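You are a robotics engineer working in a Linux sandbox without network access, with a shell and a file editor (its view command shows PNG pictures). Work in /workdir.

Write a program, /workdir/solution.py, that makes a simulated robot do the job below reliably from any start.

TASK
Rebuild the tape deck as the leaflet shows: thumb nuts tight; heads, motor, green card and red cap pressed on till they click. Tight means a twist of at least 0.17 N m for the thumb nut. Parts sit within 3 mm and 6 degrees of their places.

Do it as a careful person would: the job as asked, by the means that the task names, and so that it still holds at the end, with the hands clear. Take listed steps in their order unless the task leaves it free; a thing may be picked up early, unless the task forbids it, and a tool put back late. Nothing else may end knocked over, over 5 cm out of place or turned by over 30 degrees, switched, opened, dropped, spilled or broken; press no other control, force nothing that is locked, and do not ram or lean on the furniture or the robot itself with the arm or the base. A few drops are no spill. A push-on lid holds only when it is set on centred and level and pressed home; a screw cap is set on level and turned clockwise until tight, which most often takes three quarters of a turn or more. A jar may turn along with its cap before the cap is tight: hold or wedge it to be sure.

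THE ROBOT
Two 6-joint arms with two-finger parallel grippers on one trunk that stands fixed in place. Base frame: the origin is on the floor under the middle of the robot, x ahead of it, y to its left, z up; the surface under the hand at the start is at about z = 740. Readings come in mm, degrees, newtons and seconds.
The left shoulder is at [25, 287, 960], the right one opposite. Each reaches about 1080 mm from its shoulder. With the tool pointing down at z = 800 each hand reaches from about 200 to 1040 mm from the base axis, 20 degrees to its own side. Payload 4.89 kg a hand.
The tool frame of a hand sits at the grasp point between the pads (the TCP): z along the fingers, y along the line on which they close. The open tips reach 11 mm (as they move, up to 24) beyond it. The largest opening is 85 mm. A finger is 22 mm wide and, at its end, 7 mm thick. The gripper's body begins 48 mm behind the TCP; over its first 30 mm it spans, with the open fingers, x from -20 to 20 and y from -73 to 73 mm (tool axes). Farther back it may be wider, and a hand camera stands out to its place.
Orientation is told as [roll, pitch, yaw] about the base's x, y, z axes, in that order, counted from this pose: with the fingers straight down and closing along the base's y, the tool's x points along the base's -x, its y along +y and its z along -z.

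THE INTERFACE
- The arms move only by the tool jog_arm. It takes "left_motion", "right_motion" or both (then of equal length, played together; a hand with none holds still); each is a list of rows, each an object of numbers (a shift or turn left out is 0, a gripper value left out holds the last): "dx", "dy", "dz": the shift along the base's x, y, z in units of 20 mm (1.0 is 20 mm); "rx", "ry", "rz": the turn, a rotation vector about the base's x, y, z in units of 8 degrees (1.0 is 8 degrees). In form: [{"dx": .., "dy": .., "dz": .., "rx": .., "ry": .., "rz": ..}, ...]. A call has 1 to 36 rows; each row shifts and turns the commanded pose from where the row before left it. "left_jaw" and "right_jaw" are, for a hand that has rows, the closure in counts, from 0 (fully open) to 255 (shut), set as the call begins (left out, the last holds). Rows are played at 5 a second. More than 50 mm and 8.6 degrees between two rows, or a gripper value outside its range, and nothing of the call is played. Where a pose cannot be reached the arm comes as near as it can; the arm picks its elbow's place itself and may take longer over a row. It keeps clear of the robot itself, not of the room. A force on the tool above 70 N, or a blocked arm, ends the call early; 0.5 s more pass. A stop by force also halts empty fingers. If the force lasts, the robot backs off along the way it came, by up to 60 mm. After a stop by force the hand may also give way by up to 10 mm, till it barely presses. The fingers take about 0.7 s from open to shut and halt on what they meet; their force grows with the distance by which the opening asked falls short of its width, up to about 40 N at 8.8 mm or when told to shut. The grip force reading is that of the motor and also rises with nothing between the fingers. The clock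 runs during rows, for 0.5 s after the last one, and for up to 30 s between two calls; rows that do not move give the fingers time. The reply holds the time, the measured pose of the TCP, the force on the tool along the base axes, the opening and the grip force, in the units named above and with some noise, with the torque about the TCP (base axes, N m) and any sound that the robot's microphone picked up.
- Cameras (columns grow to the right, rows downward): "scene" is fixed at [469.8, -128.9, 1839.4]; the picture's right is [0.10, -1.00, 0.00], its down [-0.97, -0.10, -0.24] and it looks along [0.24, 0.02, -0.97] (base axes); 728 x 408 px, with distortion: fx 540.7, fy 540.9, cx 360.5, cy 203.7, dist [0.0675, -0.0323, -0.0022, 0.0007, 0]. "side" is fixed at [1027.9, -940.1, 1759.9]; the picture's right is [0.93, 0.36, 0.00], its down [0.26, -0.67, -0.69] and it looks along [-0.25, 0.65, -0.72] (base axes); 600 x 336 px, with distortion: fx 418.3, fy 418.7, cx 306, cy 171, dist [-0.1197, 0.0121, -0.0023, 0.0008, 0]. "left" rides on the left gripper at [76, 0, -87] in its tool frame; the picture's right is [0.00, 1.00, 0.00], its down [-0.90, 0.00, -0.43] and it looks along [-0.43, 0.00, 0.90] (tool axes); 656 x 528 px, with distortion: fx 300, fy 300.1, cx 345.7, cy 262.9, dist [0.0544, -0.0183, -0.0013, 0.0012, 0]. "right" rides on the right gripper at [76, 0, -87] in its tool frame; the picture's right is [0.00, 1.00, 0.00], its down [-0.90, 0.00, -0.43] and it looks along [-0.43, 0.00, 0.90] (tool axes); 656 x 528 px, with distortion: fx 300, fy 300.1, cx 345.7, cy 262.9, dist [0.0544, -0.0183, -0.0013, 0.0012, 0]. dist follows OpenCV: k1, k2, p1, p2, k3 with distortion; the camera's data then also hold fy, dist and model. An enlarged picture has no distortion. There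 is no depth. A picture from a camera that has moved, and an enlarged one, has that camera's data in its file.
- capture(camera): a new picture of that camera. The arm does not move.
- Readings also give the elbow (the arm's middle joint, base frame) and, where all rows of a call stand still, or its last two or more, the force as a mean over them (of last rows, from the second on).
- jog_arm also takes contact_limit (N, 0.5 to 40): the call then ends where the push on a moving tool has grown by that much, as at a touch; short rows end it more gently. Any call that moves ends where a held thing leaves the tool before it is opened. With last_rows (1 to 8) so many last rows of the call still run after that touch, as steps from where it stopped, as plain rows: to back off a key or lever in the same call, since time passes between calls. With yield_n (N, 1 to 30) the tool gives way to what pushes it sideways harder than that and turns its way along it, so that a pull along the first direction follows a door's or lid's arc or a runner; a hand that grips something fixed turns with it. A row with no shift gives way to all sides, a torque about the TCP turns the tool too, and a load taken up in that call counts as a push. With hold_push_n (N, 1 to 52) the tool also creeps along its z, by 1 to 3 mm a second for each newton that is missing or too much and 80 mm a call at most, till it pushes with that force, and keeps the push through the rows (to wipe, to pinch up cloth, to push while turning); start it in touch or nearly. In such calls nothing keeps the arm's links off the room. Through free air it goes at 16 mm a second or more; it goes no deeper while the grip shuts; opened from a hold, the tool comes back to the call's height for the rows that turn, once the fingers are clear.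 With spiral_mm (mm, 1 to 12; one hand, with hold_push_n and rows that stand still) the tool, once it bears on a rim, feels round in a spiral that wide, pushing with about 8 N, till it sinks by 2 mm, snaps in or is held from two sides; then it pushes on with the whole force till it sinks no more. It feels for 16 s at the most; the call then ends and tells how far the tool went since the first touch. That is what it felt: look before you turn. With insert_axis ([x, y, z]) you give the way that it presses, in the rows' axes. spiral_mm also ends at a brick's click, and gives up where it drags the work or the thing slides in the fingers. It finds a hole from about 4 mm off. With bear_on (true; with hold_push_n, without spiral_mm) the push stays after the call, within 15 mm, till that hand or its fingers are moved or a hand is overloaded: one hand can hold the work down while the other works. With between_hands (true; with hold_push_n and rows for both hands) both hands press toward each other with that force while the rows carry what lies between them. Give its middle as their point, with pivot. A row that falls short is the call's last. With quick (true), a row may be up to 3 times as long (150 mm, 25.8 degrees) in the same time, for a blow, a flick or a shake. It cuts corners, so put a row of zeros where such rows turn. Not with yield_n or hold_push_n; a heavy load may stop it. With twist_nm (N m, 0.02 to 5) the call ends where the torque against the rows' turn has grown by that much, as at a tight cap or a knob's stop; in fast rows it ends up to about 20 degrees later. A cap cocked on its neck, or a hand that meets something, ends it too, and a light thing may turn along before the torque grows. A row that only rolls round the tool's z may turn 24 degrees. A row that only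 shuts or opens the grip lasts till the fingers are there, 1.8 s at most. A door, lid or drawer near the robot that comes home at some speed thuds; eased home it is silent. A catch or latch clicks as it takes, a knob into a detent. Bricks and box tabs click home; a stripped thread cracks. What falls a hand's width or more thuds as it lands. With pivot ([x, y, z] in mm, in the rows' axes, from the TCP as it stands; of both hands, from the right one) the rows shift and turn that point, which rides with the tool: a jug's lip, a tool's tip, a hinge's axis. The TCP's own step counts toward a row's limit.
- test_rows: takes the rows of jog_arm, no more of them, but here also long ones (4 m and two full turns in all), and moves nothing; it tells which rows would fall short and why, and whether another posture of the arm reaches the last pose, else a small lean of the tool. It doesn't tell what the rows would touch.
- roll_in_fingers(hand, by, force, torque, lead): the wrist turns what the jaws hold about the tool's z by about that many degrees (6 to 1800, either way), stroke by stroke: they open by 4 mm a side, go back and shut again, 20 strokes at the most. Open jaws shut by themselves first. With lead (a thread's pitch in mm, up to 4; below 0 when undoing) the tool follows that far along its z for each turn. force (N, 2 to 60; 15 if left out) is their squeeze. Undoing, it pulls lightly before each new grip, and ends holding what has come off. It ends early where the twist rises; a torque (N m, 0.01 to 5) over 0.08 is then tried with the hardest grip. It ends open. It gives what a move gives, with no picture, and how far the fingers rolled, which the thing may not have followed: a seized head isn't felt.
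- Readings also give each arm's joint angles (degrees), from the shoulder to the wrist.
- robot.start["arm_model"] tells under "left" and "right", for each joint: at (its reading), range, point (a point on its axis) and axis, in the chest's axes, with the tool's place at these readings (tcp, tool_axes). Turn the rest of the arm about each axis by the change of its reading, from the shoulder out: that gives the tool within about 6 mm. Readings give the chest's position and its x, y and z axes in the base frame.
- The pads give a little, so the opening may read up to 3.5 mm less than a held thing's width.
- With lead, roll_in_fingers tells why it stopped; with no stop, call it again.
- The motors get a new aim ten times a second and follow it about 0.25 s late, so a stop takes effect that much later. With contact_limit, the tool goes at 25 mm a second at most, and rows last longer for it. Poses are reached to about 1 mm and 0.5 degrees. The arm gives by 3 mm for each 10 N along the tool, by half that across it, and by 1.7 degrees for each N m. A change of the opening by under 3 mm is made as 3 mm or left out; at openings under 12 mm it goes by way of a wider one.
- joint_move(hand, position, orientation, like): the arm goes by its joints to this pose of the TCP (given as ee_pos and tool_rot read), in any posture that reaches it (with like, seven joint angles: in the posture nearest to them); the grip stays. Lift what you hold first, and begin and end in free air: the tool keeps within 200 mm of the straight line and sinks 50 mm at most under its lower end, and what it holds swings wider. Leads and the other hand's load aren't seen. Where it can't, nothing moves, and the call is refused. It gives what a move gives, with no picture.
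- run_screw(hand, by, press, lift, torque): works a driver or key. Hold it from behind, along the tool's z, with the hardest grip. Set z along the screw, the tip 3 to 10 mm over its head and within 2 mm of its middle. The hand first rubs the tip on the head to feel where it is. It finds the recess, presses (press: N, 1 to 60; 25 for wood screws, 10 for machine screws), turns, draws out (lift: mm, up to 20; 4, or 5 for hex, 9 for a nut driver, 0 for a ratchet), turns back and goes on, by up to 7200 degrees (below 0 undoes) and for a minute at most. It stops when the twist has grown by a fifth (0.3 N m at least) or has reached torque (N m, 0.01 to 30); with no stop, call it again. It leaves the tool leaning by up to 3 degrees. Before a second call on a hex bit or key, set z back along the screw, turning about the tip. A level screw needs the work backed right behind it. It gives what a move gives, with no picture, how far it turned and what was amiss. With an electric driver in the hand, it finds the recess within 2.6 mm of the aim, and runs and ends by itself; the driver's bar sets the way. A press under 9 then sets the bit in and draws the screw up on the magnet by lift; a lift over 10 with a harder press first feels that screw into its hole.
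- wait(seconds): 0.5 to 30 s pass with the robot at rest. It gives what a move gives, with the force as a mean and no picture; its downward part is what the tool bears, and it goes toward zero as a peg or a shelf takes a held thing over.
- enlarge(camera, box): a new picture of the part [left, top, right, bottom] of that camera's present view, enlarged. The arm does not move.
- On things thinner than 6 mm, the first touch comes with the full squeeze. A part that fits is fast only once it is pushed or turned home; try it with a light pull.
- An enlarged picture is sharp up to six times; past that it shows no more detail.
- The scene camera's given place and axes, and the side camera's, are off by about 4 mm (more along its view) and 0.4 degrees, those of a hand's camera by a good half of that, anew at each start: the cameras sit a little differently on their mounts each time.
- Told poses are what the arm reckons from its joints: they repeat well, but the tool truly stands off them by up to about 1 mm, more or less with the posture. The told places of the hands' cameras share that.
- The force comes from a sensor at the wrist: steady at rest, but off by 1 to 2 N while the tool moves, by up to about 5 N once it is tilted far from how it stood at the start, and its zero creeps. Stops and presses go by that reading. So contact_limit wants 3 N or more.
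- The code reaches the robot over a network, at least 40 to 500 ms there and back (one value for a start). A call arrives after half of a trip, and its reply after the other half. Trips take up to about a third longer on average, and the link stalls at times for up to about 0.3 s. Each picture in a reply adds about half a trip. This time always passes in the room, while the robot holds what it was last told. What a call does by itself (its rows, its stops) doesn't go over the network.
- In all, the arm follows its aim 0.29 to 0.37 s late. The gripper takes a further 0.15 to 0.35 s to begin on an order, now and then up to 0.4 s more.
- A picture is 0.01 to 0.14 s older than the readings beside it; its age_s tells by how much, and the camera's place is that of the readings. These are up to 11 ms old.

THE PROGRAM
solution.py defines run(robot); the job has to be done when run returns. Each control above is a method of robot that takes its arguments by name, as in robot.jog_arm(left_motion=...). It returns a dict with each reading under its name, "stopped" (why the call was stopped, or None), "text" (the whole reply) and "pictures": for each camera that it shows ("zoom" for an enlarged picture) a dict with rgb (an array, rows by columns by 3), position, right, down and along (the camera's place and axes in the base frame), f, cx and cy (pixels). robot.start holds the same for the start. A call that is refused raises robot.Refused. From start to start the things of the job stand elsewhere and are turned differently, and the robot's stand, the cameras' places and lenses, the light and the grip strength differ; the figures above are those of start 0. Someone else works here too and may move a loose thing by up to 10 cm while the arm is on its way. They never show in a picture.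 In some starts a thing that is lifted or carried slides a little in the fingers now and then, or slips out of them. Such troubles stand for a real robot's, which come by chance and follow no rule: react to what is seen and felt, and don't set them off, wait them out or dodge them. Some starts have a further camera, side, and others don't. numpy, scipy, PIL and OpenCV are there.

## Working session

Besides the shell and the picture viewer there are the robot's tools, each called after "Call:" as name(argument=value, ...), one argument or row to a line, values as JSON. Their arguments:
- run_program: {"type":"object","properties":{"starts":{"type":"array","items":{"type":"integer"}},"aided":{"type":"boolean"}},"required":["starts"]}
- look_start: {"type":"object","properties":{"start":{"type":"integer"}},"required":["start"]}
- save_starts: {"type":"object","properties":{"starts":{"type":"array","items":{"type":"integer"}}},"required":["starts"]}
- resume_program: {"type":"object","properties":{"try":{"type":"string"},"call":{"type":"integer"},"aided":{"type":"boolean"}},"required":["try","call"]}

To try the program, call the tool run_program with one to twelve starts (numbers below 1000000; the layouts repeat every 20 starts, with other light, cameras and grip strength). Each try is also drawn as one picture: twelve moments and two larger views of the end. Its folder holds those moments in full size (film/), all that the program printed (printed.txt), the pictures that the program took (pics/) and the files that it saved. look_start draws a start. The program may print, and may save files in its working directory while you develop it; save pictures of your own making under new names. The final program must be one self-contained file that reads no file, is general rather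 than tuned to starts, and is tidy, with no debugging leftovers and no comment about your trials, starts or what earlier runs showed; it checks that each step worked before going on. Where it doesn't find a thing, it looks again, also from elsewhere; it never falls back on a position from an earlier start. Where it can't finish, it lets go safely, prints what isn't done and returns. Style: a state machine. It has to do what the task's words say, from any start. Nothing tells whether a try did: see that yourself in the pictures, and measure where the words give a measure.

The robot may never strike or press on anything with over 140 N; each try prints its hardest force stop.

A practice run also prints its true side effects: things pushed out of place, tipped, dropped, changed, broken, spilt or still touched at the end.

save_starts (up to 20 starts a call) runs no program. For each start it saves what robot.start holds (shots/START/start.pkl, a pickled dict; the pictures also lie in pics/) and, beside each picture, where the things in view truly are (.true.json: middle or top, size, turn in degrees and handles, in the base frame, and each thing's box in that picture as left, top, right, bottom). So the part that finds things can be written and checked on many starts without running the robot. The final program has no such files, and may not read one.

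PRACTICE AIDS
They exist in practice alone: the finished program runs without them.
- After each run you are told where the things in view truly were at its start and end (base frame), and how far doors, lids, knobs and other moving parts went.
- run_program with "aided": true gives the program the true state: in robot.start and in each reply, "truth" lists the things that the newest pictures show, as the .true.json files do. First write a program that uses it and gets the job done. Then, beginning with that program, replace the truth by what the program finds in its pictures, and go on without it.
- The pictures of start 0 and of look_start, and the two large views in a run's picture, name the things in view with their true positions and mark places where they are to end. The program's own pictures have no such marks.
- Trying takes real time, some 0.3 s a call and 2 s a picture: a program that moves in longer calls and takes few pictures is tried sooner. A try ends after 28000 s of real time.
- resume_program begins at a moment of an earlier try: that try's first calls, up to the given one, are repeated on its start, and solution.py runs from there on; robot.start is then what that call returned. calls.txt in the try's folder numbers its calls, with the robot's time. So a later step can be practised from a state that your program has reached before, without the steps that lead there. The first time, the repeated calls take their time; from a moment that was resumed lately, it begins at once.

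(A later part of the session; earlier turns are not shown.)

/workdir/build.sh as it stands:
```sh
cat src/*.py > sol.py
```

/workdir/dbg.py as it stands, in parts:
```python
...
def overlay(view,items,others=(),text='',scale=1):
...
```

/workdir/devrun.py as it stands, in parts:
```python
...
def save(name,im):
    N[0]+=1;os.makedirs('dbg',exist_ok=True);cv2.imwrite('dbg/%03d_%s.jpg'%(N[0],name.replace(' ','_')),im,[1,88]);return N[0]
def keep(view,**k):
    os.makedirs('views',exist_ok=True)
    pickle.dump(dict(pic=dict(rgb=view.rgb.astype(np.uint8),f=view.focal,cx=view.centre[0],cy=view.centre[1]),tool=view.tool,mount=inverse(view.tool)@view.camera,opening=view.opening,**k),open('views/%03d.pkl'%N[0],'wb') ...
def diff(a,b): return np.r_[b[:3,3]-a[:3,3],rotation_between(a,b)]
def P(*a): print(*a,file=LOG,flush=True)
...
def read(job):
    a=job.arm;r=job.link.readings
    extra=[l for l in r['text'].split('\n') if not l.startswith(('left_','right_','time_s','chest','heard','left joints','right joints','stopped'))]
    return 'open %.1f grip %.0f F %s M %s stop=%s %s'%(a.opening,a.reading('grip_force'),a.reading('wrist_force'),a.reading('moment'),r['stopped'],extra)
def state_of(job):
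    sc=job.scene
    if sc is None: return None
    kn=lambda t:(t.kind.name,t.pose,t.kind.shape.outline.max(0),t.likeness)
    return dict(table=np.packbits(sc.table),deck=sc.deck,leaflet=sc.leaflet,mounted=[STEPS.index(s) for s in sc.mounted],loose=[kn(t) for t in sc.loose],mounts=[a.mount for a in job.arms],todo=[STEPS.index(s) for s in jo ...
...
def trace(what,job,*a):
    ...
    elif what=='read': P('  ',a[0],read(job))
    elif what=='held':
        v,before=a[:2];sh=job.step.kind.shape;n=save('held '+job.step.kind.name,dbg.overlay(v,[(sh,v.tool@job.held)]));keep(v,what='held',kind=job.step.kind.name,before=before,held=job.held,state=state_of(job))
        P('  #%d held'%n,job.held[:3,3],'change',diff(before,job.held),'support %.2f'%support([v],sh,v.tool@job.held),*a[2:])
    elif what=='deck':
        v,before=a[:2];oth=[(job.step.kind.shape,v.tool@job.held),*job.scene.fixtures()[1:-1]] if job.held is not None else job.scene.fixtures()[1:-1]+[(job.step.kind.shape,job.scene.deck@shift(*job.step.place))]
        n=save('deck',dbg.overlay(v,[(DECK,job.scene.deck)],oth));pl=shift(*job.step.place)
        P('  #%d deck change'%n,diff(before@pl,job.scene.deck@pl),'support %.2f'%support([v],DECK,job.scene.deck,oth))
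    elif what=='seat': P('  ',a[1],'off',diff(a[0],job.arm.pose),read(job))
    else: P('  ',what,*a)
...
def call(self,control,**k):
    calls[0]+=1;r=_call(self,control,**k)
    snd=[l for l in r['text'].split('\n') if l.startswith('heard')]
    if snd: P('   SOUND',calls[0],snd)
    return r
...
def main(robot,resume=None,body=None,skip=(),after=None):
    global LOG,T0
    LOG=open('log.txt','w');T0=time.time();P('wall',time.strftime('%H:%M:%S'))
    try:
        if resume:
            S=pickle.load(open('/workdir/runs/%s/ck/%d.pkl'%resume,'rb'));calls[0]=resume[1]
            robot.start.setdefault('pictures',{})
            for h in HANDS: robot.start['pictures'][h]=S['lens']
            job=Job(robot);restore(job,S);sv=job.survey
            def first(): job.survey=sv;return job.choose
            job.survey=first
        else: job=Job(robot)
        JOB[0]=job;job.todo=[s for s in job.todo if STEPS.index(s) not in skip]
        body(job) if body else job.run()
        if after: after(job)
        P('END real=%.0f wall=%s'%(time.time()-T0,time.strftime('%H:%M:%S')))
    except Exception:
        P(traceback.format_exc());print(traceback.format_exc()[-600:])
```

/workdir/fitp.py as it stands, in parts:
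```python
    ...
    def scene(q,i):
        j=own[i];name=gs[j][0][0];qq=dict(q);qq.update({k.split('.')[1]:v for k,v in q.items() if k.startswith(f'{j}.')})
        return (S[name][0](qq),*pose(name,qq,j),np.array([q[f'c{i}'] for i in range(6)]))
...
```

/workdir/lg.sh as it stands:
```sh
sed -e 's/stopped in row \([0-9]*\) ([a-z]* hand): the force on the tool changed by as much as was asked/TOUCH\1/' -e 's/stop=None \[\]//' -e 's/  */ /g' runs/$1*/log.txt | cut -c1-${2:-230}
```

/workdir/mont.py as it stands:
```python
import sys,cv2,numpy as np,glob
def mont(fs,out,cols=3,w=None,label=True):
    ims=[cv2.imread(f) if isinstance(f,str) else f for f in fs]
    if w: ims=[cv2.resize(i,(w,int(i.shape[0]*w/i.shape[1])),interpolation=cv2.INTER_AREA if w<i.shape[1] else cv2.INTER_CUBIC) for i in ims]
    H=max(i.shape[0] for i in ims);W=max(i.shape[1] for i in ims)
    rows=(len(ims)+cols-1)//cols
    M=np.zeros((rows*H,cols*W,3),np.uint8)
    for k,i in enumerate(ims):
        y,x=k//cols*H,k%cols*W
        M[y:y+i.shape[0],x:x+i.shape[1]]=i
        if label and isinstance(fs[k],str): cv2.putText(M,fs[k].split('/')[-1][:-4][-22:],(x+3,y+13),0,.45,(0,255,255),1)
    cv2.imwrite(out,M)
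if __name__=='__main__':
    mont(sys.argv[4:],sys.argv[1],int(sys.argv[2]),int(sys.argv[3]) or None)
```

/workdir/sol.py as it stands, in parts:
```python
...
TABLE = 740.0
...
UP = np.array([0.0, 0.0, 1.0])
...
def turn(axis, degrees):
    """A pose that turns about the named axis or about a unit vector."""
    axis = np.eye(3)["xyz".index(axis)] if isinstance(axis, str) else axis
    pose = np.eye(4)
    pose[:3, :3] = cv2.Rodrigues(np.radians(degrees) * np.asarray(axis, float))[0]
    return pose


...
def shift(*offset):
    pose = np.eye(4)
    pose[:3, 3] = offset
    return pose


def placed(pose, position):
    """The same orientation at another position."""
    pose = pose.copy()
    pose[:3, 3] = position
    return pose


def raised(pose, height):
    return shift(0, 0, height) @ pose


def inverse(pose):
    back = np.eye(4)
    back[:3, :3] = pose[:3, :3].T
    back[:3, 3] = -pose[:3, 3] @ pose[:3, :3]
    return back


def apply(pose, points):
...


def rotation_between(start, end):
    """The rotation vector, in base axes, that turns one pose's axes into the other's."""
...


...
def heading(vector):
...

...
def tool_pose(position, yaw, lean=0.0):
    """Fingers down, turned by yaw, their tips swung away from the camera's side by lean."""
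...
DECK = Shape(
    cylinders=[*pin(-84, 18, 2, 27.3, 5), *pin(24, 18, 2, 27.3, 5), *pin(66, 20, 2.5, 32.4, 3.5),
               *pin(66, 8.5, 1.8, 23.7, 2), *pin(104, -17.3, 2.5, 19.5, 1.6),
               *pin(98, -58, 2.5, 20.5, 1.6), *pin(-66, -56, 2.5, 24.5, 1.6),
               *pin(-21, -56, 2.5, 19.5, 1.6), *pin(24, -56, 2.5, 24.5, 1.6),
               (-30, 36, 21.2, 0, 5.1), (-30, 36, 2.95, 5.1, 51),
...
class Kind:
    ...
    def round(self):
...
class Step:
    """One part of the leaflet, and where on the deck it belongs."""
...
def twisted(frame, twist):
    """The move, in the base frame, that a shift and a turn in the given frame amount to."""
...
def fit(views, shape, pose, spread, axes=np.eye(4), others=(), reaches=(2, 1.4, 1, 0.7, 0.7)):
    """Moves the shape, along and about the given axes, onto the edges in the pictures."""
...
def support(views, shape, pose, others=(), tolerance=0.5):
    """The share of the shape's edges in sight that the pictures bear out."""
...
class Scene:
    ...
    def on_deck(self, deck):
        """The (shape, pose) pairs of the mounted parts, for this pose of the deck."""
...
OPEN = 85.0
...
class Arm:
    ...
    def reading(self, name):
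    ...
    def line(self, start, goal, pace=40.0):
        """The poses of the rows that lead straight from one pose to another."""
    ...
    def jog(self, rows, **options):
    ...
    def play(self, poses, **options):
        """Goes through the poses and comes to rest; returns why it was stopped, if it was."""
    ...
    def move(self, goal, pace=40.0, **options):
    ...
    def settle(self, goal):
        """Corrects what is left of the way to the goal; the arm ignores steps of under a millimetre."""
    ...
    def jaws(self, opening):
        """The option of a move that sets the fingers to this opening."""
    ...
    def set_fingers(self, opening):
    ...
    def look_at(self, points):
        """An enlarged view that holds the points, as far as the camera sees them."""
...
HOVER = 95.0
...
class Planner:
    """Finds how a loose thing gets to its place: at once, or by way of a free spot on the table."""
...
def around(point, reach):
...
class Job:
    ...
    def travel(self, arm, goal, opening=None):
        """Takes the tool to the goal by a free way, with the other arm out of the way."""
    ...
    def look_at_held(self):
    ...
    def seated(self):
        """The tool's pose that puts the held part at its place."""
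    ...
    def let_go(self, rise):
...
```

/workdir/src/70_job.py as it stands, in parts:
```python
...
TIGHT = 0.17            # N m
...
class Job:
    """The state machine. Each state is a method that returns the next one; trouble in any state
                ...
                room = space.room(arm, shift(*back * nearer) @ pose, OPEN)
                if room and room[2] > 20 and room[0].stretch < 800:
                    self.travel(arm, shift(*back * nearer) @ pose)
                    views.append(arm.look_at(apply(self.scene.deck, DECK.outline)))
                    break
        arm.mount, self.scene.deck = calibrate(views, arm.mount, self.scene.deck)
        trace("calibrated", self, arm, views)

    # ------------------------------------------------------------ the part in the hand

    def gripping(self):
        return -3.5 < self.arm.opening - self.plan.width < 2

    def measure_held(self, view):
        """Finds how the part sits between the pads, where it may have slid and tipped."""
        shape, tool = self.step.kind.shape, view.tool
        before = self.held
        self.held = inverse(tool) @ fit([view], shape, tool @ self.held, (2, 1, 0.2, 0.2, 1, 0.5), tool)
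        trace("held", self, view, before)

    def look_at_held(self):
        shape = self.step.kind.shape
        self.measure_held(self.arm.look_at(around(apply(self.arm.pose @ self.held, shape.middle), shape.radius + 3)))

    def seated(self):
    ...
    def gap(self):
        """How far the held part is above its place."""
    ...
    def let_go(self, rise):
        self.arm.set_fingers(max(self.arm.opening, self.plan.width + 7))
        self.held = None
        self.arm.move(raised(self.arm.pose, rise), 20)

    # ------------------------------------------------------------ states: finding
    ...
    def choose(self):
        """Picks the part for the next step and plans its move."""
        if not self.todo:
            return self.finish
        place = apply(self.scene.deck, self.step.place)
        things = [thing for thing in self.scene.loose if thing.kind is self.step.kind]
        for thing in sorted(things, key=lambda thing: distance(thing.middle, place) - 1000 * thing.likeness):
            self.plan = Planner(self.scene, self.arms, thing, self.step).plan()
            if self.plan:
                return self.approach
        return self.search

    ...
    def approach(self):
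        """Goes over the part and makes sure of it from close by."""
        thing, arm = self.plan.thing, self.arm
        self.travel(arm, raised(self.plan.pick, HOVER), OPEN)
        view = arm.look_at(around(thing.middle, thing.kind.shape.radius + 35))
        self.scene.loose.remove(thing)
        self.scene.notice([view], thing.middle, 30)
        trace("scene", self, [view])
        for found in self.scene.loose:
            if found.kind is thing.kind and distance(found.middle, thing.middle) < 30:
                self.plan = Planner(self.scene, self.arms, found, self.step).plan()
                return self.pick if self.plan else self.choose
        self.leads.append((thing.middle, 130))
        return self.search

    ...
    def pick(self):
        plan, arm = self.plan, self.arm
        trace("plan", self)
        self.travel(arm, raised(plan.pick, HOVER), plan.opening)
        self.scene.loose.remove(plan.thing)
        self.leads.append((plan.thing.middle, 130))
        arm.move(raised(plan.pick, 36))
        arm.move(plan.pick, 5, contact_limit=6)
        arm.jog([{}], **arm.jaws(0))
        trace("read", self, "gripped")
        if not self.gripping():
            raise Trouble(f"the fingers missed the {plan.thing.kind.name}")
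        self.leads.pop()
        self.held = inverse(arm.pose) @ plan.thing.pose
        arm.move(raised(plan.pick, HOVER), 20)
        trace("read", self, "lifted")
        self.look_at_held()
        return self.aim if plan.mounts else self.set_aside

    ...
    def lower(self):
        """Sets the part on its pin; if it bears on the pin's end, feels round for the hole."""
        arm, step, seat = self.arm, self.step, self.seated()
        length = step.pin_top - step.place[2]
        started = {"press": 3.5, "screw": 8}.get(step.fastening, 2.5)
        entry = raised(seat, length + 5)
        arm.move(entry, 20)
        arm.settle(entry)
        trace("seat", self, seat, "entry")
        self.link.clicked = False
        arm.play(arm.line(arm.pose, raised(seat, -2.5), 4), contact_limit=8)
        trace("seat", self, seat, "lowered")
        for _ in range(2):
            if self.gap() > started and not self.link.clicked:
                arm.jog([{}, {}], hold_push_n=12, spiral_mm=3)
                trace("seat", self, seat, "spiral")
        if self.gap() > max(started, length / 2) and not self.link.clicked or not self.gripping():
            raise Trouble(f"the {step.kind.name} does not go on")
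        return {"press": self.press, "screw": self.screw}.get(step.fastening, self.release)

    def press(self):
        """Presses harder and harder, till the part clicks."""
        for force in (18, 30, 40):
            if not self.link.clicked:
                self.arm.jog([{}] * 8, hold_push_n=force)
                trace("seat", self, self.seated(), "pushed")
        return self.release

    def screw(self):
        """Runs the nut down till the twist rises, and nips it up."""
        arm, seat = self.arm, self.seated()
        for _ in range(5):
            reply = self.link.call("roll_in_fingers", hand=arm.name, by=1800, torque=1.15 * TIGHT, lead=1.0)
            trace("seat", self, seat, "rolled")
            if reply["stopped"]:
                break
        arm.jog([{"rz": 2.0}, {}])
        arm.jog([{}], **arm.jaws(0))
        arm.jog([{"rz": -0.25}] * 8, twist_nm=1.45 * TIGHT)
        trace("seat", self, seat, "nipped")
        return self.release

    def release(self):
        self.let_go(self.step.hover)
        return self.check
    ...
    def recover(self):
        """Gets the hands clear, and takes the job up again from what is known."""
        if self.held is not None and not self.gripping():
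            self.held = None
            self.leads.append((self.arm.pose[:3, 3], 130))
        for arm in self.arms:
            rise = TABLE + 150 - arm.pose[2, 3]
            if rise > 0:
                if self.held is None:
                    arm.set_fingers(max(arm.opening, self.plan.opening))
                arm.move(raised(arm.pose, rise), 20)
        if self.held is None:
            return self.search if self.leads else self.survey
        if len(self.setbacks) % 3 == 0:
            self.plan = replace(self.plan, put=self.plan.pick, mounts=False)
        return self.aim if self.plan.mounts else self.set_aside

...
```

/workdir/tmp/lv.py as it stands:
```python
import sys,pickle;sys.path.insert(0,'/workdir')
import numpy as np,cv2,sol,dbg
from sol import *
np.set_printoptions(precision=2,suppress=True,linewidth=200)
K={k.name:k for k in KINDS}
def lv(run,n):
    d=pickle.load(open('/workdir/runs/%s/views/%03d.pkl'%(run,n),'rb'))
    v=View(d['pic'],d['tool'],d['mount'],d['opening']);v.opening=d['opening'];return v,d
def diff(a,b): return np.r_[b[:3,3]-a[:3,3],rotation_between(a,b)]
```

View /workdir/tmp/o.png

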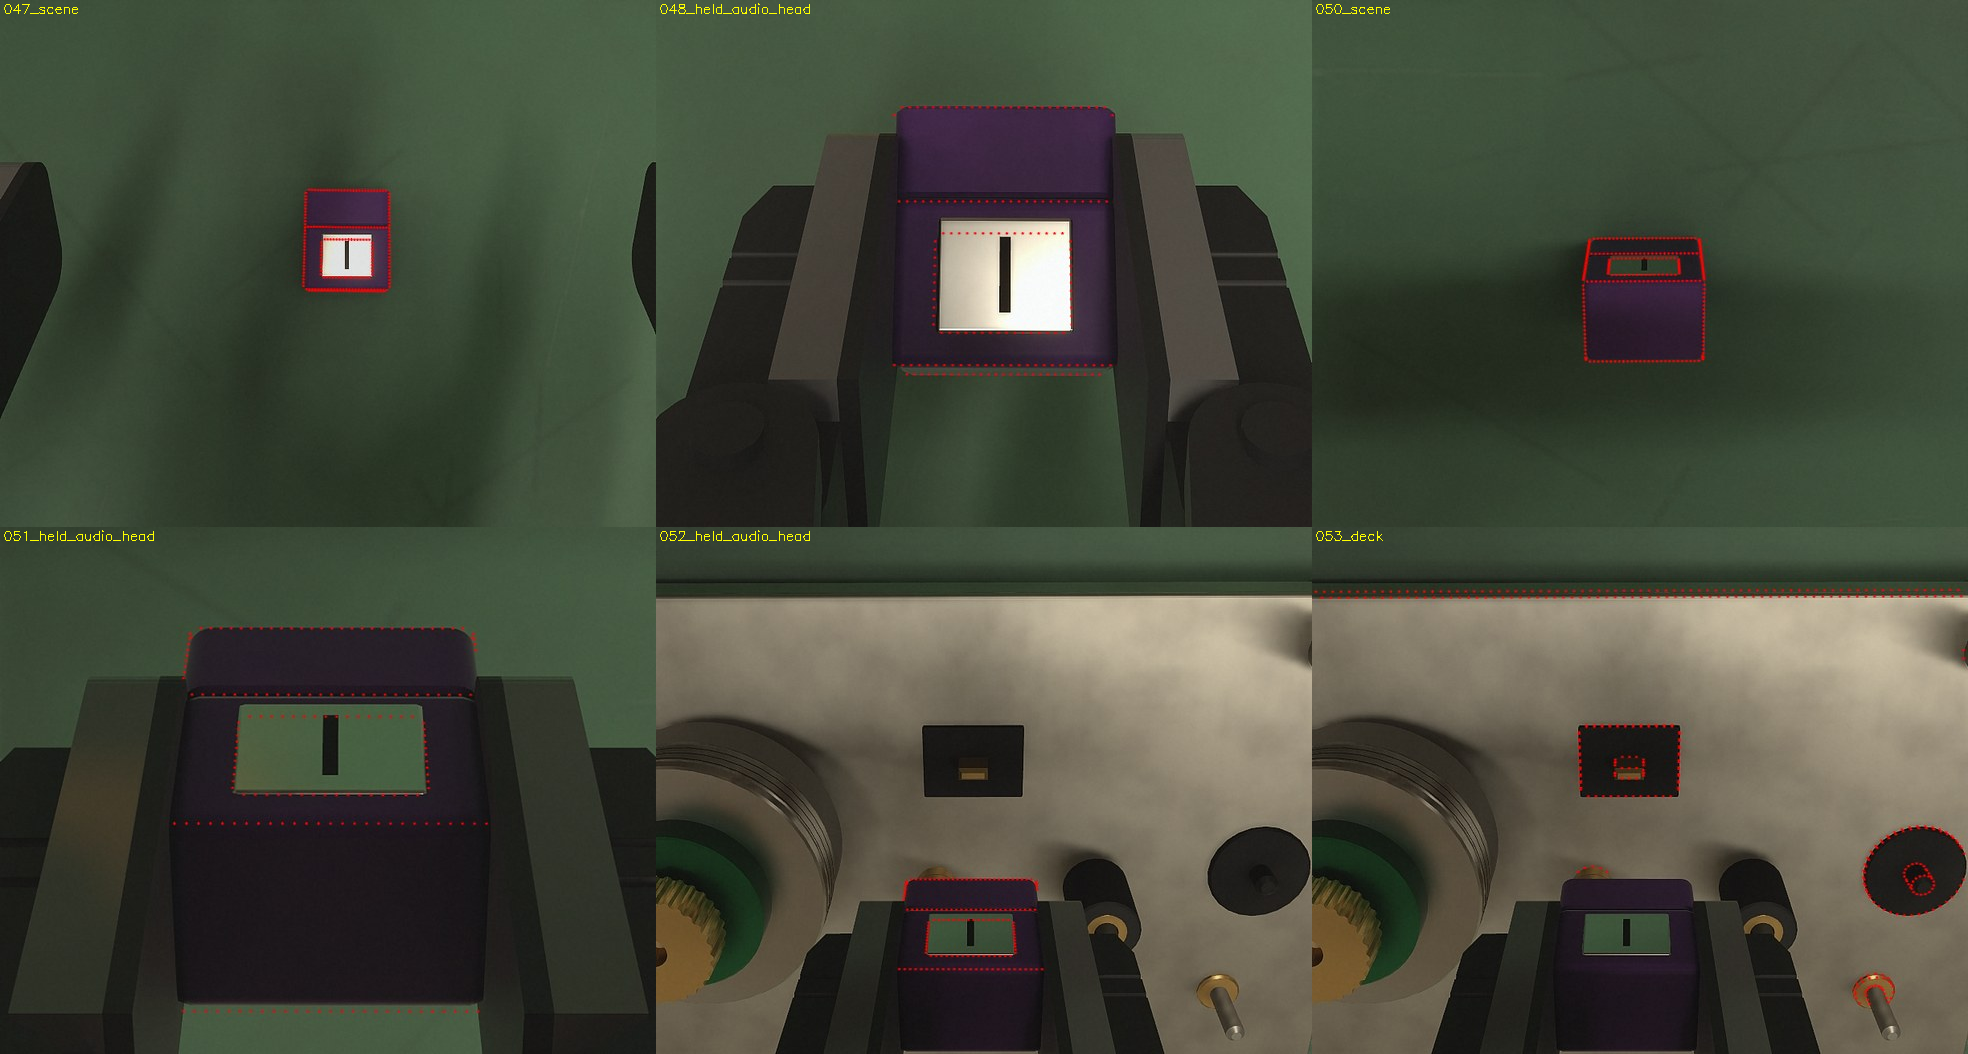

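```bash
cd /workdir && ls runs/017_start25/ck runs/017_start31/ck; cat > tmp/exp_au.py <<'E'
import devrun
from devrun import *
class Stop(Exception): pass
def foot(job,tag):
    a=job.arm;d=inverse(job.scene.deck@shift(*job.step.place))@a.pose@job.held
    P('   ',tag,'foot',d[:3,3],'rot',rotation_between(np.eye(4),d@(turn('z',180) if d[0,0]<0 else np.eye(4))),'F',a.reading('wrist_force'),'M',a.reading('moment'),(job.link.readings['stopped'] or '')[28:80],[l for l in job.link.readings['text'].split('\n') if 'since' in l or 'sank' in l and 'stopped' not in l])
def one(job):
    def lower():
        arm,step,seat=job.arm,job.step,job.seated()
        entry=raised(seat,12);arm.move(entry,20);arm.settle(entry);foot(job,'entry')
        arm.play(arm.line(arm.pose,raised(seat,-2.5),4),contact_limit=8);foot(job,'low')
        arm.jog([{},{}],hold_push_n=12,spiral_mm=3);foot(job,'spiral')
        job.link.clicked=False
        for f in (12,16,20,25,30,35,40):
            arm.jog([{}]*6,hold_push_n=f);foot(job,'push%d'%f)
            if job.link.clicked: break
        job.look_at_held()
        job.let_go(60)
        place=job.scene.deck@shift(*step.place)
        for tw in (0,180,90):
            pose=tool_pose(apply(place,(0,0,12)),heading(-seat[:3,0])+tw,-25 if tw!=180 else 0)@shift(0,0,-90)
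            try: job.travel(arm,pose,OPEN)
            except Trouble as e: P(e);continue
            v=arm.look_at(around(apply(place,(0,0,12)),25));save('look',dbg.overlay(v,[]))
        raise Stop
    job.lower=lower
    try: job.run()
    except Stop: pass
E
cat > solution.py <<'E'
import sys; sys.path[:0]=['/workdir','/workdir/tmp']
import devrun,exp_au
def run(robot): devrun.main(robot,resume=('017_start25',172),body=exp_au.one)
E
```

```text
runs/017_start25/ck:
107.pkl
124.pkl
140.pkl
157.pkl
172.pkl
212.pkl
251.pkl
290.pkl
53.pkl
68.pkl
85.pkl

runs/017_start31/ck:
108.pkl
131.pkl
149.pkl
167.pkl
183.pkl
197.pkl
234.pkl
274.pkl
310.pkl
53.pkl
63.pkl
78.pkl
93.pkl
```

Call:
resume_program(
  try="017_start25",
  call=172,
)

```text
start 25: the program ran to its end; ended at 546 s after 23 calls; force stops 0; side effects: none; picture: runs/018_start25/film.png
truly, at the start (base frame, mm): deck chassis middle [711.0, -125.0, 779.0], turned 107.0 degrees; dull drum half middle [631.0, 96.0, 752.0], turned -75.0 degrees; shiny drum half middle [554.0, -469.0, 751.0], turned 12.0 degrees; large cam gear middle [697.0, 195.0, 749.0], turned 14.0 degrees; reel table middle [903.0, -530.0, 751.0], turned 154.0 degrees; reel table middle [823.0, 305.0, 751.0], turned -19.0 degrees; idler gear middle [814.0, -475.0, 748.0], turned 112.0 degrees; small gear middle [847.0, 207.0, 748.0], turned -24.0 degrees; guide roller middle [622.0, -430.0, 750.0], turned -33.0 degrees; guide roller middle [822.0, 97.0, 750.0], turned -41.0 degrees; pinch roller middle [461.0, 45.0, 751.0], turned 18.0 degrees; bridge bar middle [548.0, -120.0, 744.0], turned -90.0 degrees; roller cap middle [559.0, 164.0, 745.0], turned 40.0 degrees; loading motor middle [550.0, -311.0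, 752.0], turned -109.0 degrees; erase head middle [721.0, 322.0, 747.0], turned -49.0 degrees; audio head middle [770.0, -384.0, 748.0], turned -163.0 degrees
truly, at the end (base frame, mm): deck chassis middle [711.0, -124.0, 779.0], turned 106.0 degrees; dull drum half middle [685.0, -164.0, 782.0], turned 46.0 degrees; shiny drum half middle [685.0, -163.0, 795.0], turned 28.0 degrees; large cam gear middle [697.0, 195.0, 749.0], turned 14.0 degrees; reel table middle [903.0, -530.0, 751.0], turned 154.0 degrees; reel table middle [823.0, 305.0, 751.0], turned -19.0 degrees; idler gear middle [814.0, -475.0, 748.0], turned 112.0 degrees; small gear middle [847.0, 207.0, 748.0], turned -24.0 degrees; guide roller middle [717.0, -210.0, 779.0], turned -122.0 degrees; guide roller middle [687.0, -106.0, 779.0], turned -114.0 degrees; pinch roller middle [673.0, -67.0, 779.0], turned 34.0 degrees; bridge bar middle [548.0, -120.0, 744.0], turned -90.0 degrees; roller cap middle [559.0, 164.0, 745.0], turned 40.0 degrees; loading motor middle [550.0, -311.0, 752.0], turned -109.0 degrees; erase head middle [721.0, 322.0, 747.0], turned -49.0 degrees; audio head middle [649.0, -107.0, 779.0], turned 106.0 degrees
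```

```bash
cd /workdir; sh lg.sh 018 260; d=runs/018_start25/dbg; ls $d; python3 mont.py tmp/o.png 3 600 $d/*look*
```

```text
wall 12:36:26
== first [audio head] call 172 t=500 real=0
== choose [audio head] call 172 t=500 real=0
== approach [audio head] call 172 t=500 real=0
 #1 [('audio hea', 0.91)]
== pick [audio head] call 174 t=502 real=2
 plan right 2.0 w22 (750,-350,773 y0 l-0) (649,-107,798 y16 l0) mounts
 gripped open 22.0 grip 37 F [-0.5, -0.3, -0.1] M [0.05, -0.05, 0.01] 
 lifted open 22.0 grip 37 F [0.6, -0.3, -0.2] M [0.05, 0.1, -0.03] 
 #2 held [ 0.09 0.21 33.42] change [-0.21 0.33 0.02 -0. -0.1 0.02] support 0.76
== aim [audio head] call 180 t=512 real=8
 #3 held [ 0.2 0.2 33.43] change [ 0.11 -0.01 0.01 0. 0.12 -0.03] support 0.76
 #4 deck change [-0.06 0.06 0. 0. 0. 0.18] support 0.79
== lower [audio head] call 182 t=515 real=11
 entry foot [-0.28 0.04 12.23] rot [-0.09 0. -0.15] F [0.1, -0.2, 1.0] M [0.01, 0.03, 0.02] []
 low foot [ 0.25 -0.44 7.23] rot [-0.09 0.1 -0.15] F [-0.5, -0.8, 1.0] M [0.07, 0.02, 0.0] ): the force on the tool changed by as much as was a []
 spiral foot [0.47 0.18 5.53] rot [-1.18 0.9 0.24] F [1.7, -0.6, 1.2] M [0.03, 0.08, 0.01] ): it sank and bears again, or is held from two side ['the right tool went since the first touch: [-1.4, 0.2, -1.6]']
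 push12 foot [ 0.38 -0.11 5.03] rot [-1.18 0.9 0.24] F [-1.9, -1.6, 11.5] M [-0.02, 0.2, 0.0] []
 push16 foot [0.22 0.04 5.03] rot [-1.18 0.9 0.24] F [-3.2, -1.9, 15.7] M [-0.05, 0.21, 0.01] []
 SOUND 188 ['heard: snap']
 push20 foot [ 0.31 -0.12 0.83] rot [-1.08 0.8 0.24] F [-4.3, -3.0, 20.4] M [0.07, 0.28, 0.01] []
 #5 held [ 0.11 0.23 33.45] change [-0.09 0.03 0.02 -0. 0.03 0.01] support 0.75
the right arm has no free way
END real=51 wall=12:37:17
001_scene.jpg
002_held_audio_head.jpg
003_held_audio_head.jpg
004_deck.jpg
005_held_audio_head.jpg
006_look.jpg
007_look.jpg
```

View /workdir/tmp/o.png

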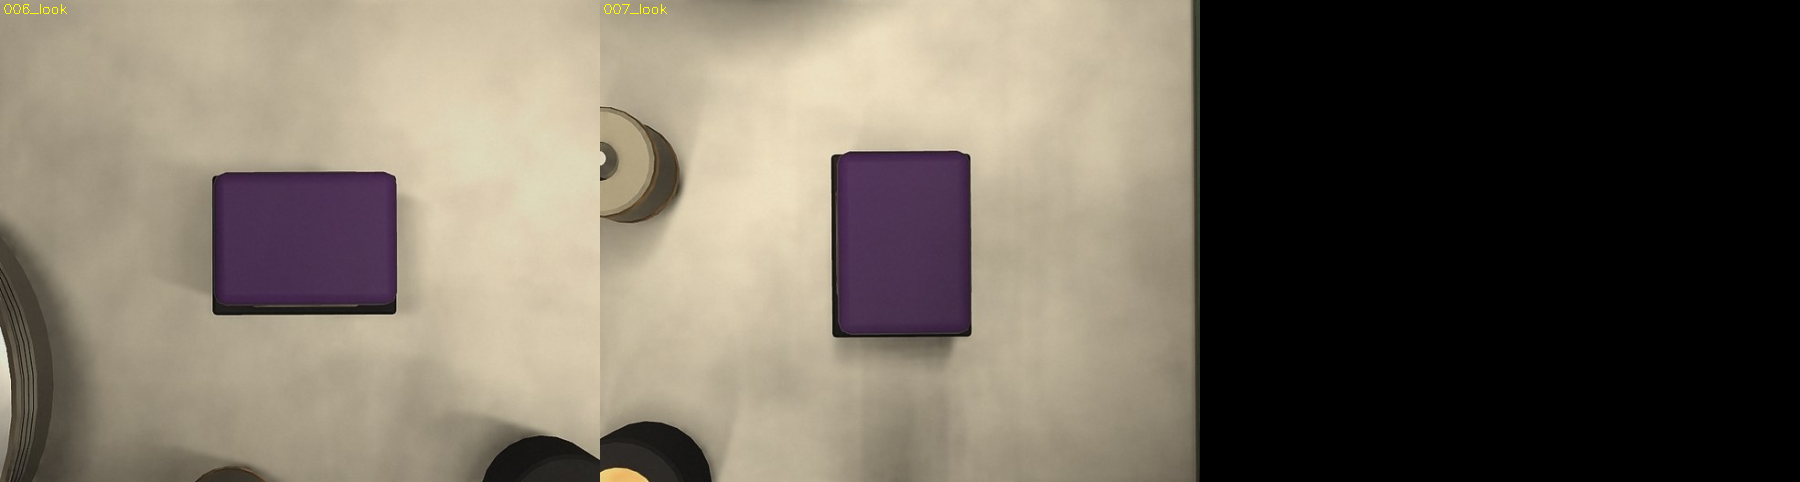

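```bash
cd /workdir
sh lg.sh 017_start31 150 | head -150 | grep -v -E 'resid|gripped|lifted|== (release|check|choose)' | cut -c1-135
```

```text
wall 12:08:59
== survey [dull drum half] call 0 t=0 real=0
 mount right [-0.93 1.82 1.18 -0.08 0.11 0.02] deck [779.53 3.93 764. ] -89.44 support [0.76 0.78 0.81 0.75 0.82]
 mount left [ 0.89 0.77 2.13 -0.1 -0.05 -0.02] deck [778.14 3.6 764. ] -89.58 support [0.74 0.74 0.79 0.71 0.81]
 [('thumb nut', [1012.0, -293.0], 0.97), ('large cam', [1007.0, 303.0], 0.93), ('shiny dru', [999.0, -402.0], 0.88), ('dull drum', [882
== approach [dull drum half] call 53 t=114 real=67
 #11 [('dull drum', 0.93)]
== pick [dull drum half] call 55 t=123 real=71
 plan left 0.4 w23 (883,410,778 y-120 l0) (814,34,808 y-15 l0) mounts
 TROUBLE the fingers missed the dull drum half open 0.0 grip 34 F [0.2, 0.0, 0.7] M [0.01, 0.02, -0.01] 
== recover [dull drum half] call 59 t=133 real=75
== search [dull drum half] call 61 t=138 real=76
 #12 [('large cam', 0.93), ('thumb nut', 0.9), ('dull drum', 0.91)]
== approach [dull drum half] call 63 t=143 real=79
 #13 [('thumb nut', 0.9), ('dull drum', 0.92)]
== pick [dull drum half] call 65 t=146 real=81
 plan left 0.0 w23 (831,356,778 y0 l0) (814,34,808 y-15 l0) mounts
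 #14 held [ 0.98 0.03 38.14] change [ 0.29 -0.2 0.04 -0. 0.23 -0. ] support 0.85
== aim [dull drum half] call 71 t=159 real=86
 #15 held [ 0.85 0. 38.16] change [-0.13 -0.03 0.02 -0.01 -0.38 0. ] support 0.88
 #16 deck change [ 0.39 -0.58 0. 0. -0. -0.18] support 0.89
== lower [dull drum half] call 73 t=163 real=90
 entry off [ 0.15 0.29 52.45 -0.17 0.1 0.18] open 24.0 grip 43 F [0.1, 0.1, -0.2] M [0.01, 0.0, 0.02] 
 lowered off [ 0.15 0.19 1.05 0.07 -0.17 -0.32] open 24.0 grip 43 F [-1.4, 1.1, 5.8] M [-0.09, 0.15, 0.05] 
 #17 deck change [ 0.21 0.7 0. 0. -0. 0.09] support 0.93
 #18 rise *1.1:0.91 1.1:0.91 1.2:0.91 10.3:0.31
== approach [shiny drum half] call 78 t=173 real=98
 #19 [('shiny dru', 0.9)]
== pick [shiny drum half] call 81 t=187 real=105
 plan right 2.5 w38 (995,-402,779 y0 l-20) (896,-250,779 y-0 l-20) aside
 #20 held [10.19 -0.11 37.87] change [-0.34 -0.04 -0.01 -0. 0.85 0. ] support 0.69
== set_aside [shiny drum half] call 87 t=200 real=112
 #21 held [10.31 -0.08 37.88] change [ 0.12 0.03 0.01 0. 0.35 -0. ] support 0.73
 put open 37.6 grip 43 F [1.1, 1.1, -1.1] M [-0.16, 0.01, -0.03] stop=TOUCH6; the commanded pose now lies on the row's line, as far alo
== approach [shiny drum half] call 93 t=212 real=121
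 #22 [('shiny dru', 0.93)]
== pick [shiny drum half] call 95 t=215 real=124
 plan right 0.8 w38 (901,-250,777 y-0 l0) (815,34,820 y15 l0) mounts
 #23 held [ 0.46 -0.22 36.78] change [ 0.09 0.43 0.08 -0.01 0.9 0. ] support 0.87
== aim [shiny drum half] call 101 t=227 real=132
 #24 held [ 0.51 -0.2 36.82] change [ 0.05 0.02 0.04 -0.01 0.19 0. ] support 0.85
 #25 deck change [ 0.51 0.98 0. 0. -0. 0.19] support 0.94
== lower [shiny drum half] call 103 t=231 real=135
 entry off [-0.22 0.14 38.18 -0.1 0.06 -0.03] open 37.6 grip 42 F [0.3, 0.4, -1.5] M [-0.04, 0.04, -0.01] 
 lowered off [-0.02 -0.36 0.78 -0.12 0.16 -0.03] open 37.6 grip 43 F [0.3, 0.3, 4.9] M [-0.1, 0.2, 0.0] 
 #26 deck change [ 0.2 -0.51 0.01 0. -0. 0. ] support 0.96
 #27 rise *-0.3:0.78 -0.2:0.77 8.4:0.41 8.8:0.40
== approach [thumb nut] call 108 t=242 real=146
 #28 [('thumb nut', 0.98)]
== pick [thumb nut] call 111 t=255 real=153
 plan left 0.0 w25 (830,290,766 y0 l0) (815,34,832 y-14 l0) mounts
 #29 held [-0.09 -0.03 26.01] change [-0.17 0.16 0.01 0. 0.07 0. ] support 0.93
== aim [thumb nut] call 117 t=267 real=160
 #30 held [ 0.04 -0.04 26.01] change [ 0.12 -0.01 0.01 -0. 0.05 0. ] support 0.86
 #31 deck change [-1.07 -1.04 0. 0. -0. -0.29] support 0.93
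== lower [thumb nut] call 119 t=271 real=163
 entry off [-0.06 0.04 14.58 -0.02 -0.07 0.28] open 24.0 grip 43 F [0.0, 0.0, 0.3] M [0.0, -0.01, 0.01] 
 lowered off [-0.06 0.34 6.98 0.01 0.03 -0.22] open 24.0 grip 43 F [-0.1, -0.4, 2.4] M [0.04, 0.0, 0.02] stop=TOUCH6; the commanded pos
== screw [thumb nut] call 122 t=277 real=169
 rolled off [ 0.14 0.34 4.38 -1.05 -0.01 -149.72] open 36.0 grip 0 F [0.1, -0.3, 0.6] M [0.03, 0.0, 0.01] stop=None ['fingers rolled: 1
 rolled off [ 0.24 0.24 1.68 -0.52 0.94 -149.32] open 36.0 grip 0 F [0.1, -0.2, 0.4] M [0.03, 0.01, 0.02] stop=None ['fingers rolled: 9
 rolled off [ 0.04 0.34 0.48 0.34 1.3 -17.52] open 36.0 grip 0 F [-0.1, -0.1, 0.9] M [-0.01, -0.04, 0.0] stop=the twist at the wrist ro
 nipped off [-0.06 0.34 0.48 0.32 1.29 -7.82] open 24.0 grip 43 F [-0.1, -0.4, 0.8] M [-0.04, -0.02, -0.19] stop=stopped in row 4 (left
 #32 deck change [ 0.19 0.29 0. 0. -0. 0.13] support 0.90
 #33 rise *0.4:0.94 0.5:0.94 9.2:0.33 10.2:0.36
== approach [pinch roller] call 131 t=451 real=364
 #34 [('pinch rol', 0.93)]
== pick [pinch roller] call 134 t=464 real=369
 plan right 0.1 w17 (678,-300,769 y0 l-0) (799,-62,797 y0 l0) mounts
 #35 held [-0.73 -0.11 29.82] change [-0.66 0.38 0.02 -0.01 -0.28 -0. ] support 0.86
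== aim [pinch roller] call 140 t=476 real=375
 #36 held [-0.77 -0.15 29.83] change [-0.04 -0.04 0.01 -0.01 -0.43 -0. ] support 0.94
 #37 deck change [ 0.71 1.02 0.01 -0. -0. 0.32] support 0.88
== lower [pinch roller] call 142 t=479 real=378
 entry off [-0.12 0.72 33.14 0.21 0.09 0.04] open 16.8 grip 43 F [0.2, 0.5, -0.2] M [-0.06, 0.02, 0.03] 
 lowered off [ 0.08 0.12 0.34 -0.18 -0.31 -0.06] open 16.8 grip 42 F [-0.4, -0.7, 4.7] M [-0.01, 0.14, 0.03] 
 #38 deck change [ 0.17 -0.19 0. 0. -0. -0.11] support 0.84
 #39 rise *-0.6:0.97 -0.5:0.97 6.4:0.47 10.0:0.39
== approach [guide roller] call 149 t=492 real=388
 #40 [('guide rol', 0.94)]
== pick [guide roller] call 152 t=506 real=393
 plan left 0.3 w13 (565,13,769 y0 l-0) (796,88,798 y-74 l0) mounts
 #41 held [ 0.44 0.04 29.41] change [-0.14 -0.08 0.01 -0. -0.35 -0. ] support 0.80
== aim [guide roller] call 158 t=518 real=399
 #42 held [ 0.2 -0.06 29.42] change [-0.24 -0.1 0. -0. -0.28 -0. ] support 0.93
 #43 deck change [-0.59 -0.89 0. 0. -0. -0.16] support 0.88
== lower [guide roller] call 160 t=522 real=403
 entry off [-0.23 0.04 27.26 -0.38 0.09 0.43] open 12.8 grip 42 F [0.1, -0.4, 1.1] M [0.05, 0.03, 0.01] 
 lowered off [-0.23 0.24 0.06 0.28 -0.03 -0.18] open 12.8 grip 43 F [-1.3, 0.1, 6.2] M [0.05, 0.02, 0.01] 
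 #44 deck change [ 0.01 0.01 0. 0. -0. 0.11] support 0.88
 #45 rise *-1.5:0.90 -1.4:0.91 7.4:0.38 9.2:0.33
== approach [guide roller] call 167 t=535 real=412
 #46 [('audio hea_', 0.87), ('guide rol', 0.97)]
== pick [guide roller] call 170 t=546 real=417
 plan right 0.2 w13 (659,-388,769 y-0 l-0) (797,-20,798 y76 l0) mounts
 #47 held [ 0.22 -0.12 29.52] change [ 0.08 0.02 0.02 -0. -0.42 -0. ] support 0.89
== aim [guide roller] call 176 t=558 real=424
 #48 held [ 0.11 -0.12 29.52] change [-0.11 0. 0. 0. -0.27 0. ] support 0.90
 #49 deck change [ 0.77 1.32 0. -0. -0. 0.11] support 0.96
== lower [guide roller] call 178 t=562 real=427
 entry off [ 0.08 0.12 27.05 0.07 0.29 -0.03] open 12.8 grip 43 F [0.3, 0.1, -0.4] M [-0.03, 0.07, 0.01] 
 lowered off [ 0.28 -0.18 -0.05 0.07 0.29 -0.03] open 12.8 grip 43 F [-0.3, -0.3, 5.0] M [-0.05, 0.16, 0.02] 
 #50 deck change [ 0.09 -0.75 0. 0. -0. -0.09] support 0.98
 #51 rise *-0.6:0.95 -0.4:0.95 4.2:0.60 9.7:0.43
```

```bash
cd /workdir && python3 - <<'E'
import re
p='src/70_job.py';s=open(p).read()
def rep(a,b):
    global s
    assert s.count(a)==1,(s.count(a),a)
    s=s.replace(a,b)
rep('''    def measure_held(self, view):
        """Finds how the part sits between the pads, where it may have slid and tipped."""
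        shape, tool = self.step.kind.shape, view.tool
        before = self.held
        self.held = inverse(tool) @ fit([view], shape, tool @ self.held, (2, 1, 0.2, 0.2, 1, 0.5), tool)
        trace("held", self, view, before)

    def look_at_held(self):
        shape = self.step.kind.shape
        self.measure_held(self.arm.look_at(around(apply(self.arm.pose @ self.held, shape.middle), shape.radius + 3)))
''','''    def measure_held(self, view, lifted=True):
        """Finds how the part sits between the pads. While it rests on the table its height is
        known; once it is lifted, it may slide down and tip."""
        shape, tool = self.step.kind.shape, view.tool
        pose, way = tool @ self.held, UP if lifted else np.cross(UP, tool[:3, 1])
        axes = np.eye(4)
        axes[:3, :3] = np.c_[np.cross(tool[:3, 1], way), tool[:3, 1], way]
        spread, middle = (0.1, 1, 3, 0.2, 2 if lifted else 0.5, 0.5), apply(pose, shape.middle)
        poses = [fit([view], shape, pose, spread, axes)]
        if support([view], shape, poses[0]) < 0.72:
            poses += [fit([view], shape, twisted(placed(axes, middle), (0, 0, slide, 0, tip, 0)) @ pose, spread, axes)
                      for slide in range(-12, 13, 3) for tip in ((-24, -12, 0, 12, 24) if lifted else (0,))]
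        supports = [support([view], shape, pose) for pose in poses]
        before = self.held
        self.held = inverse(tool) @ poses[int(np.argmax(np.add(supports, 0.1 * (np.arange(len(poses)) == 0))))]
        trace("held", self, view, before, np.round(supports[0], 2))

    def look_at_held(self, lifted=True):
        shape = self.step.kind.shape
        middle = apply(self.arm.pose @ self.held, shape.middle)
        self.measure_held(self.arm.look_at(around(middle, shape.radius + 5)), lifted)
''')
rep('''        self.arm.set_fingers(max(self.arm.opening, self.plan.width + 7))
        self.held = None
        self.arm.move(raised(self.arm.pose, rise), 20)
''','''        if self.arm.reading("grip_force") > 5:
            self.arm.set_fingers(self.arm.opening + 8)
        self.held = None
        self.arm.move(raised(self.arm.pose, rise), 20)
''')
rep('''            self.plan = Planner(self.scene, self.arms, thing, self.step).plan()
            if self.plan:
                return self.approach
''','''            if self.plan_for(thing):
                return self.approach
''')
rep('''                self.plan = Planner(self.scene, self.arms, found, self.step).plan()
                return self.pick if self.plan else self.choose
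''','''                return self.pick if self.plan_for(found) else self.choose
''')
rep('''    # ------------------------------------------------------------ the part in the hand
''','''    def plan_for(self, thing):
        """Plans the thing's next move; tells whether there is one."""
        plan = Planner(self.scene, self.arms, thing, self.step).plan()
        self.plan = plan or self.plan
        return plan is not None

    # ------------------------------------------------------------ the part in the hand
''')
rep('''        arm.move(raised(plan.pick, HOVER), 20)
        trace("read", self, "lifted")
        self.look_at_held()
''','''        self.look_at_held(lifted=False)
        arm.move(raised(plan.pick, HOVER), 20)
        trace("read", self, "lifted")
''')
rep('''        started = {"press": 3.5, "screw": 8}.get(step.fastening, 2.5)
''','''        started = length - 1.5 if step.fastening else 2.5
''')
rep('''        if self.gap() > max(started, length / 2) and not self.link.clicked or not self.gripping():
''','''        if self.gap() > max(started + 0.8, length / 2) and not self.link.clicked or not self.gripping():
''')
rep('''        for force in (18, 30, 40):
            if not self.link.clicked:
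                self.arm.jog([{}] * 8, hold_push_n=force)
                trace("seat", self, self.seated(), "pushed")
''','''        for force in (22, 32, 40):
            if not self.link.clicked:
                self.arm.jog([{}] * 8, hold_push_n=force)
                trace("seat", self, self.seated(), "pushed")
''')
rep('''        for _ in range(5):
            reply = self.link.call("roll_in_fingers", hand=arm.name, by=1800, torque=1.15 * TIGHT, lead=1.0)
            trace("seat", self, seat, "rolled")
            if reply["stopped"]:
                break
        arm.jog([{"rz": 2.0}, {}])
        arm.jog([{}], **arm.jaws(0))
        arm.jog([{"rz": -0.25}] * 8, twist_nm=1.45 * TIGHT)
        trace("seat", self, seat, "nipped")
        return self.release

    def release(self):
''','''        twists = [1.45 * TIGHT, 1.45 * TIGHT, 1.2 * TIGHT, 1.2 * TIGHT]
        while twists and self.gap() > -2.5:
            reply = self.link.call("roll_in_fingers", hand=arm.name, by=1800, torque=1.15 * TIGHT, lead=1.0)
            trace("seat", self, seat, "rolled")
            if reply["stopped"]:
                arm.jog([{"rz": 1.0}] * 3 + [{}])
                arm.jog([{}], **arm.jaws(0))
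                stopped = arm.jog([{"rz": -0.25}] * 12, twist_nm=twists.pop(0))["stopped"]
                trace("seat", self, seat, "nipped")
                if stopped:
                    return self.release
        trace("LOOSE", self)
        return self.release

    def release(self):
        trace("prerelease", self)
''')
rep('''        for arm in self.arms:
            rise = TABLE + 150 - arm.pose[2, 3]
            if rise > 0:
                if self.held is None:
                    arm.set_fingers(max(arm.opening, self.plan.opening))
                arm.move(raised(arm.pose, rise), 20)
''','''        for arm in self.arms:
            rise = TABLE + 150 - arm.pose[2, 3]
            if self.held is None and arm.reading("grip_force") > 5:
                arm.set_fingers(arm.opening + 8)
            if rise > 0:
                arm.move(raised(arm.pose, rise), 20)
''')
open(p,'w').write(s)
p='devrun.py';s=open(p).read()
rep("""    elif what=='seat':""","""    elif what=='prerelease':
        v=job.arm.look_at(around(apply(job.scene.deck,job.step.place),90));d0=job.scene.deck
        oth=job.scene.on_deck(d0)+[(job.step.kind.shape,v.tool@job.held)];d=fit([v],DECK,d0,(5,5,.05,1e-4,1e-4,1),others=oth)
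        n=save('pre',dbg.overlay(v,[(DECK,d),oth[-1]],oth[:-1]));keep(v,what='pre',kind=job.step.kind.name,held=job.held,state=state_of(job))
        P('  #%d pre'%n,(inverse(d@shift(*job.step.place))@v.tool@job.held)[:3,3],'support %.2f'%support([v],DECK,d,oth))
    elif what=='seat':""")
rep("P('END real=%.0f wall=%s'%(time.time()-T0,time.strftime('%H:%M:%S')))","import resource;P('END real=%.0f wall=%s mem=%d'%(time.time()-T0,time.strftime('%H:%M:%S'),resource.getrusage(0).ru_maxrss/1000))")
open(p,'w').write(s)
E
sh build.sh
cat > solution.py <<'E'
import sys; sys.path[:0]=['/workdir','/workdir/tmp']
import devrun
def run(robot): devrun.main(robot)
E
cat > tmp/t_held.py <<'E'
from lv import *
import glob,time,types
sol.trace=lambda *a:None
for f in sorted(glob.glob('/workdir/runs/017_start31/views/*.pkl'))[:55]:
    v,d=lv('017_start31',int(f[-7:-4]))
    if d.get('what')!='held': continue
    out=[]
    for lifted,off in((False,0),(True,0),(True,4)):
        j=Job.__new__(Job);j.todo=[Step(K[d['kind']],(0,0,0),0)];j.held=inverse(v.tool)@raised(v.tool@d['held'],off);t=time.time();j.measure_held(v,lifted)
        out.append('%s %.1fs'%(diff(d['held'],j.held)[[0,2,4]],time.time()-t))
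    print(d['kind'][:10],*out)
E
cd tmp && python3 t_held.py; df -h /workdir | tail -1; du -sh /workdir/runs/017*
```

```text
dull drum  [0.02 0.01 0.01] 0.0s [-0.02  0.1  -0.07] 0.0s [ 0.04 -0.03  0.18] 0.0s
dull drum  [-0.03  0.   -0.09] 0.0s [-0.1  -0.09 -0.45] 0.0s [-0.13 -0.22 -0.64] 0.0s
shiny drum [0.02 0.01 0.14] 0.1s [0.14 0.11 0.51] 0.4s [0.13 0.1  0.49] 0.4s
shiny drum [0.   0.01 0.05] 0.0s [0.06 0.06 0.2 ] 0.0s [0.06 0.07 0.21] 0.4s
shiny drum [0.03 0.01 0.12] 0.0s [0.01 0.13 0.14] 0.0s [0.   0.16 0.13] 0.4s
shiny drum [0.   0.01 0.02] 0.0s [0.   0.12 0.08] 0.0s [0.   0.14 0.08] 0.3s
thumb nut [0.   0.   0.02] 0.0s [0.03 0.04 0.23] 0.0s [ 0.02 -0.03  0.11] 0.0s
thumb nut [0.   0.   0.01] 0.0s [0.02 0.03 0.17] 0.0s [ 0.02 -0.03  0.11] 0.0s
pinch roll [-0.03  0.01 -0.07] 0.0s [-0.05  0.   -0.25] 0.0s [-0.06 -0.01 -0.26] 0.4s
pinch roll [-0.02  0.   -0.09] 0.0s [-0.07 -0.03 -0.37] 0.0s [-0.07  0.   -0.32] 0.3s
guide roll [-0.03  0.   -0.08] 0.0s [-0.19 -0.16 -1.01] 0.0s [-0.18 -0.08 -0.97] 0.3s
guide roll [-0.02  0.   -0.06] 0.0s [-0.08 -0.03 -0.46] 0.0s [-0.08  0.01 -0.43] 0.2s
guide roll [-0.03  0.   -0.1 ] 0.0s [-0.17  0.01 -0.93] 0.0s [-0.17 -0.   -0.95] 0.3s
guide roll [-0.   -0.   -0.06] 0.0s [-0.05  0.05 -0.28] 0.0s [-0.03  0.16 -0.15] 0.2s
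audio head [-0.04 -0.05 -0.  ] 0.0s [-0.04  0.02  0.  ] 0.0s [ 0.43 -0.45 -0.14] 0.0s
audio head [ 0.22 -0.25  0.03] 0.0s [ 0.65 -0.13  2.56] 0.0s [ 0.   -0.01  0.03] 0.3s
audio head [-0.01  0.   -0.  ] 0.1s [-0.05  0.16 -0.19] 0.0s [ -5.88   8.72 -28.47] 0.3s
audio head [-0.    0.    0.01] 0.0s [0.01 0.03 0.05] 0.0s [ 0.24 -0.4   1.09] 0.0s
audio head [-0.01  0.    0.05] 0.0s [ 0.05 -0.01  0.23] 0.0s [ 0.29 -0.38  1.31] 0.0s
audio head [-0.    0.   -0.02] 0.0s [-0.01  0.03 -0.06] 0.0s [ 0.27 -0.45  1.22] 0.0s
audio head [-0.01  0.01 -0.01] 0.0s [-0.03  0.11 -0.07] 0.0s [-0.01  0.03 -0.04] 0.0s
audio head [-0.01  0.01 -0.02] 0.1s [-0.03  0.12 -0.11] 0.0s [ -5.92   8.69 -28.73] 0.3s
audio head [0.01 0.   0.05] 0.0s [0.05 0.02 0.23] 0.0s [ 0.13 -0.08  0.57] 0.0s
audio head [0.01 0.   0.04] 0.0s [0.02 0.04 0.11] 0.0s [ 0.22 -0.17  1.02] 0.0s
audio head [-0.  0. -0.] 0.0s [-0.    0.01 -0.  ] 0.0s [ 0.18 -0.19  0.81] 0.0s
audio head [-0.01  0.01 -0.05] 0.1s [-0.05  0.08 -0.18] 0.0s [ -5.91   8.67 -28.86] 0.3s
/dev/vda        252G  2.9G   79G   4% /
170M	/workdir/runs/017_start25
183M	/workdir/runs/017_start31
```

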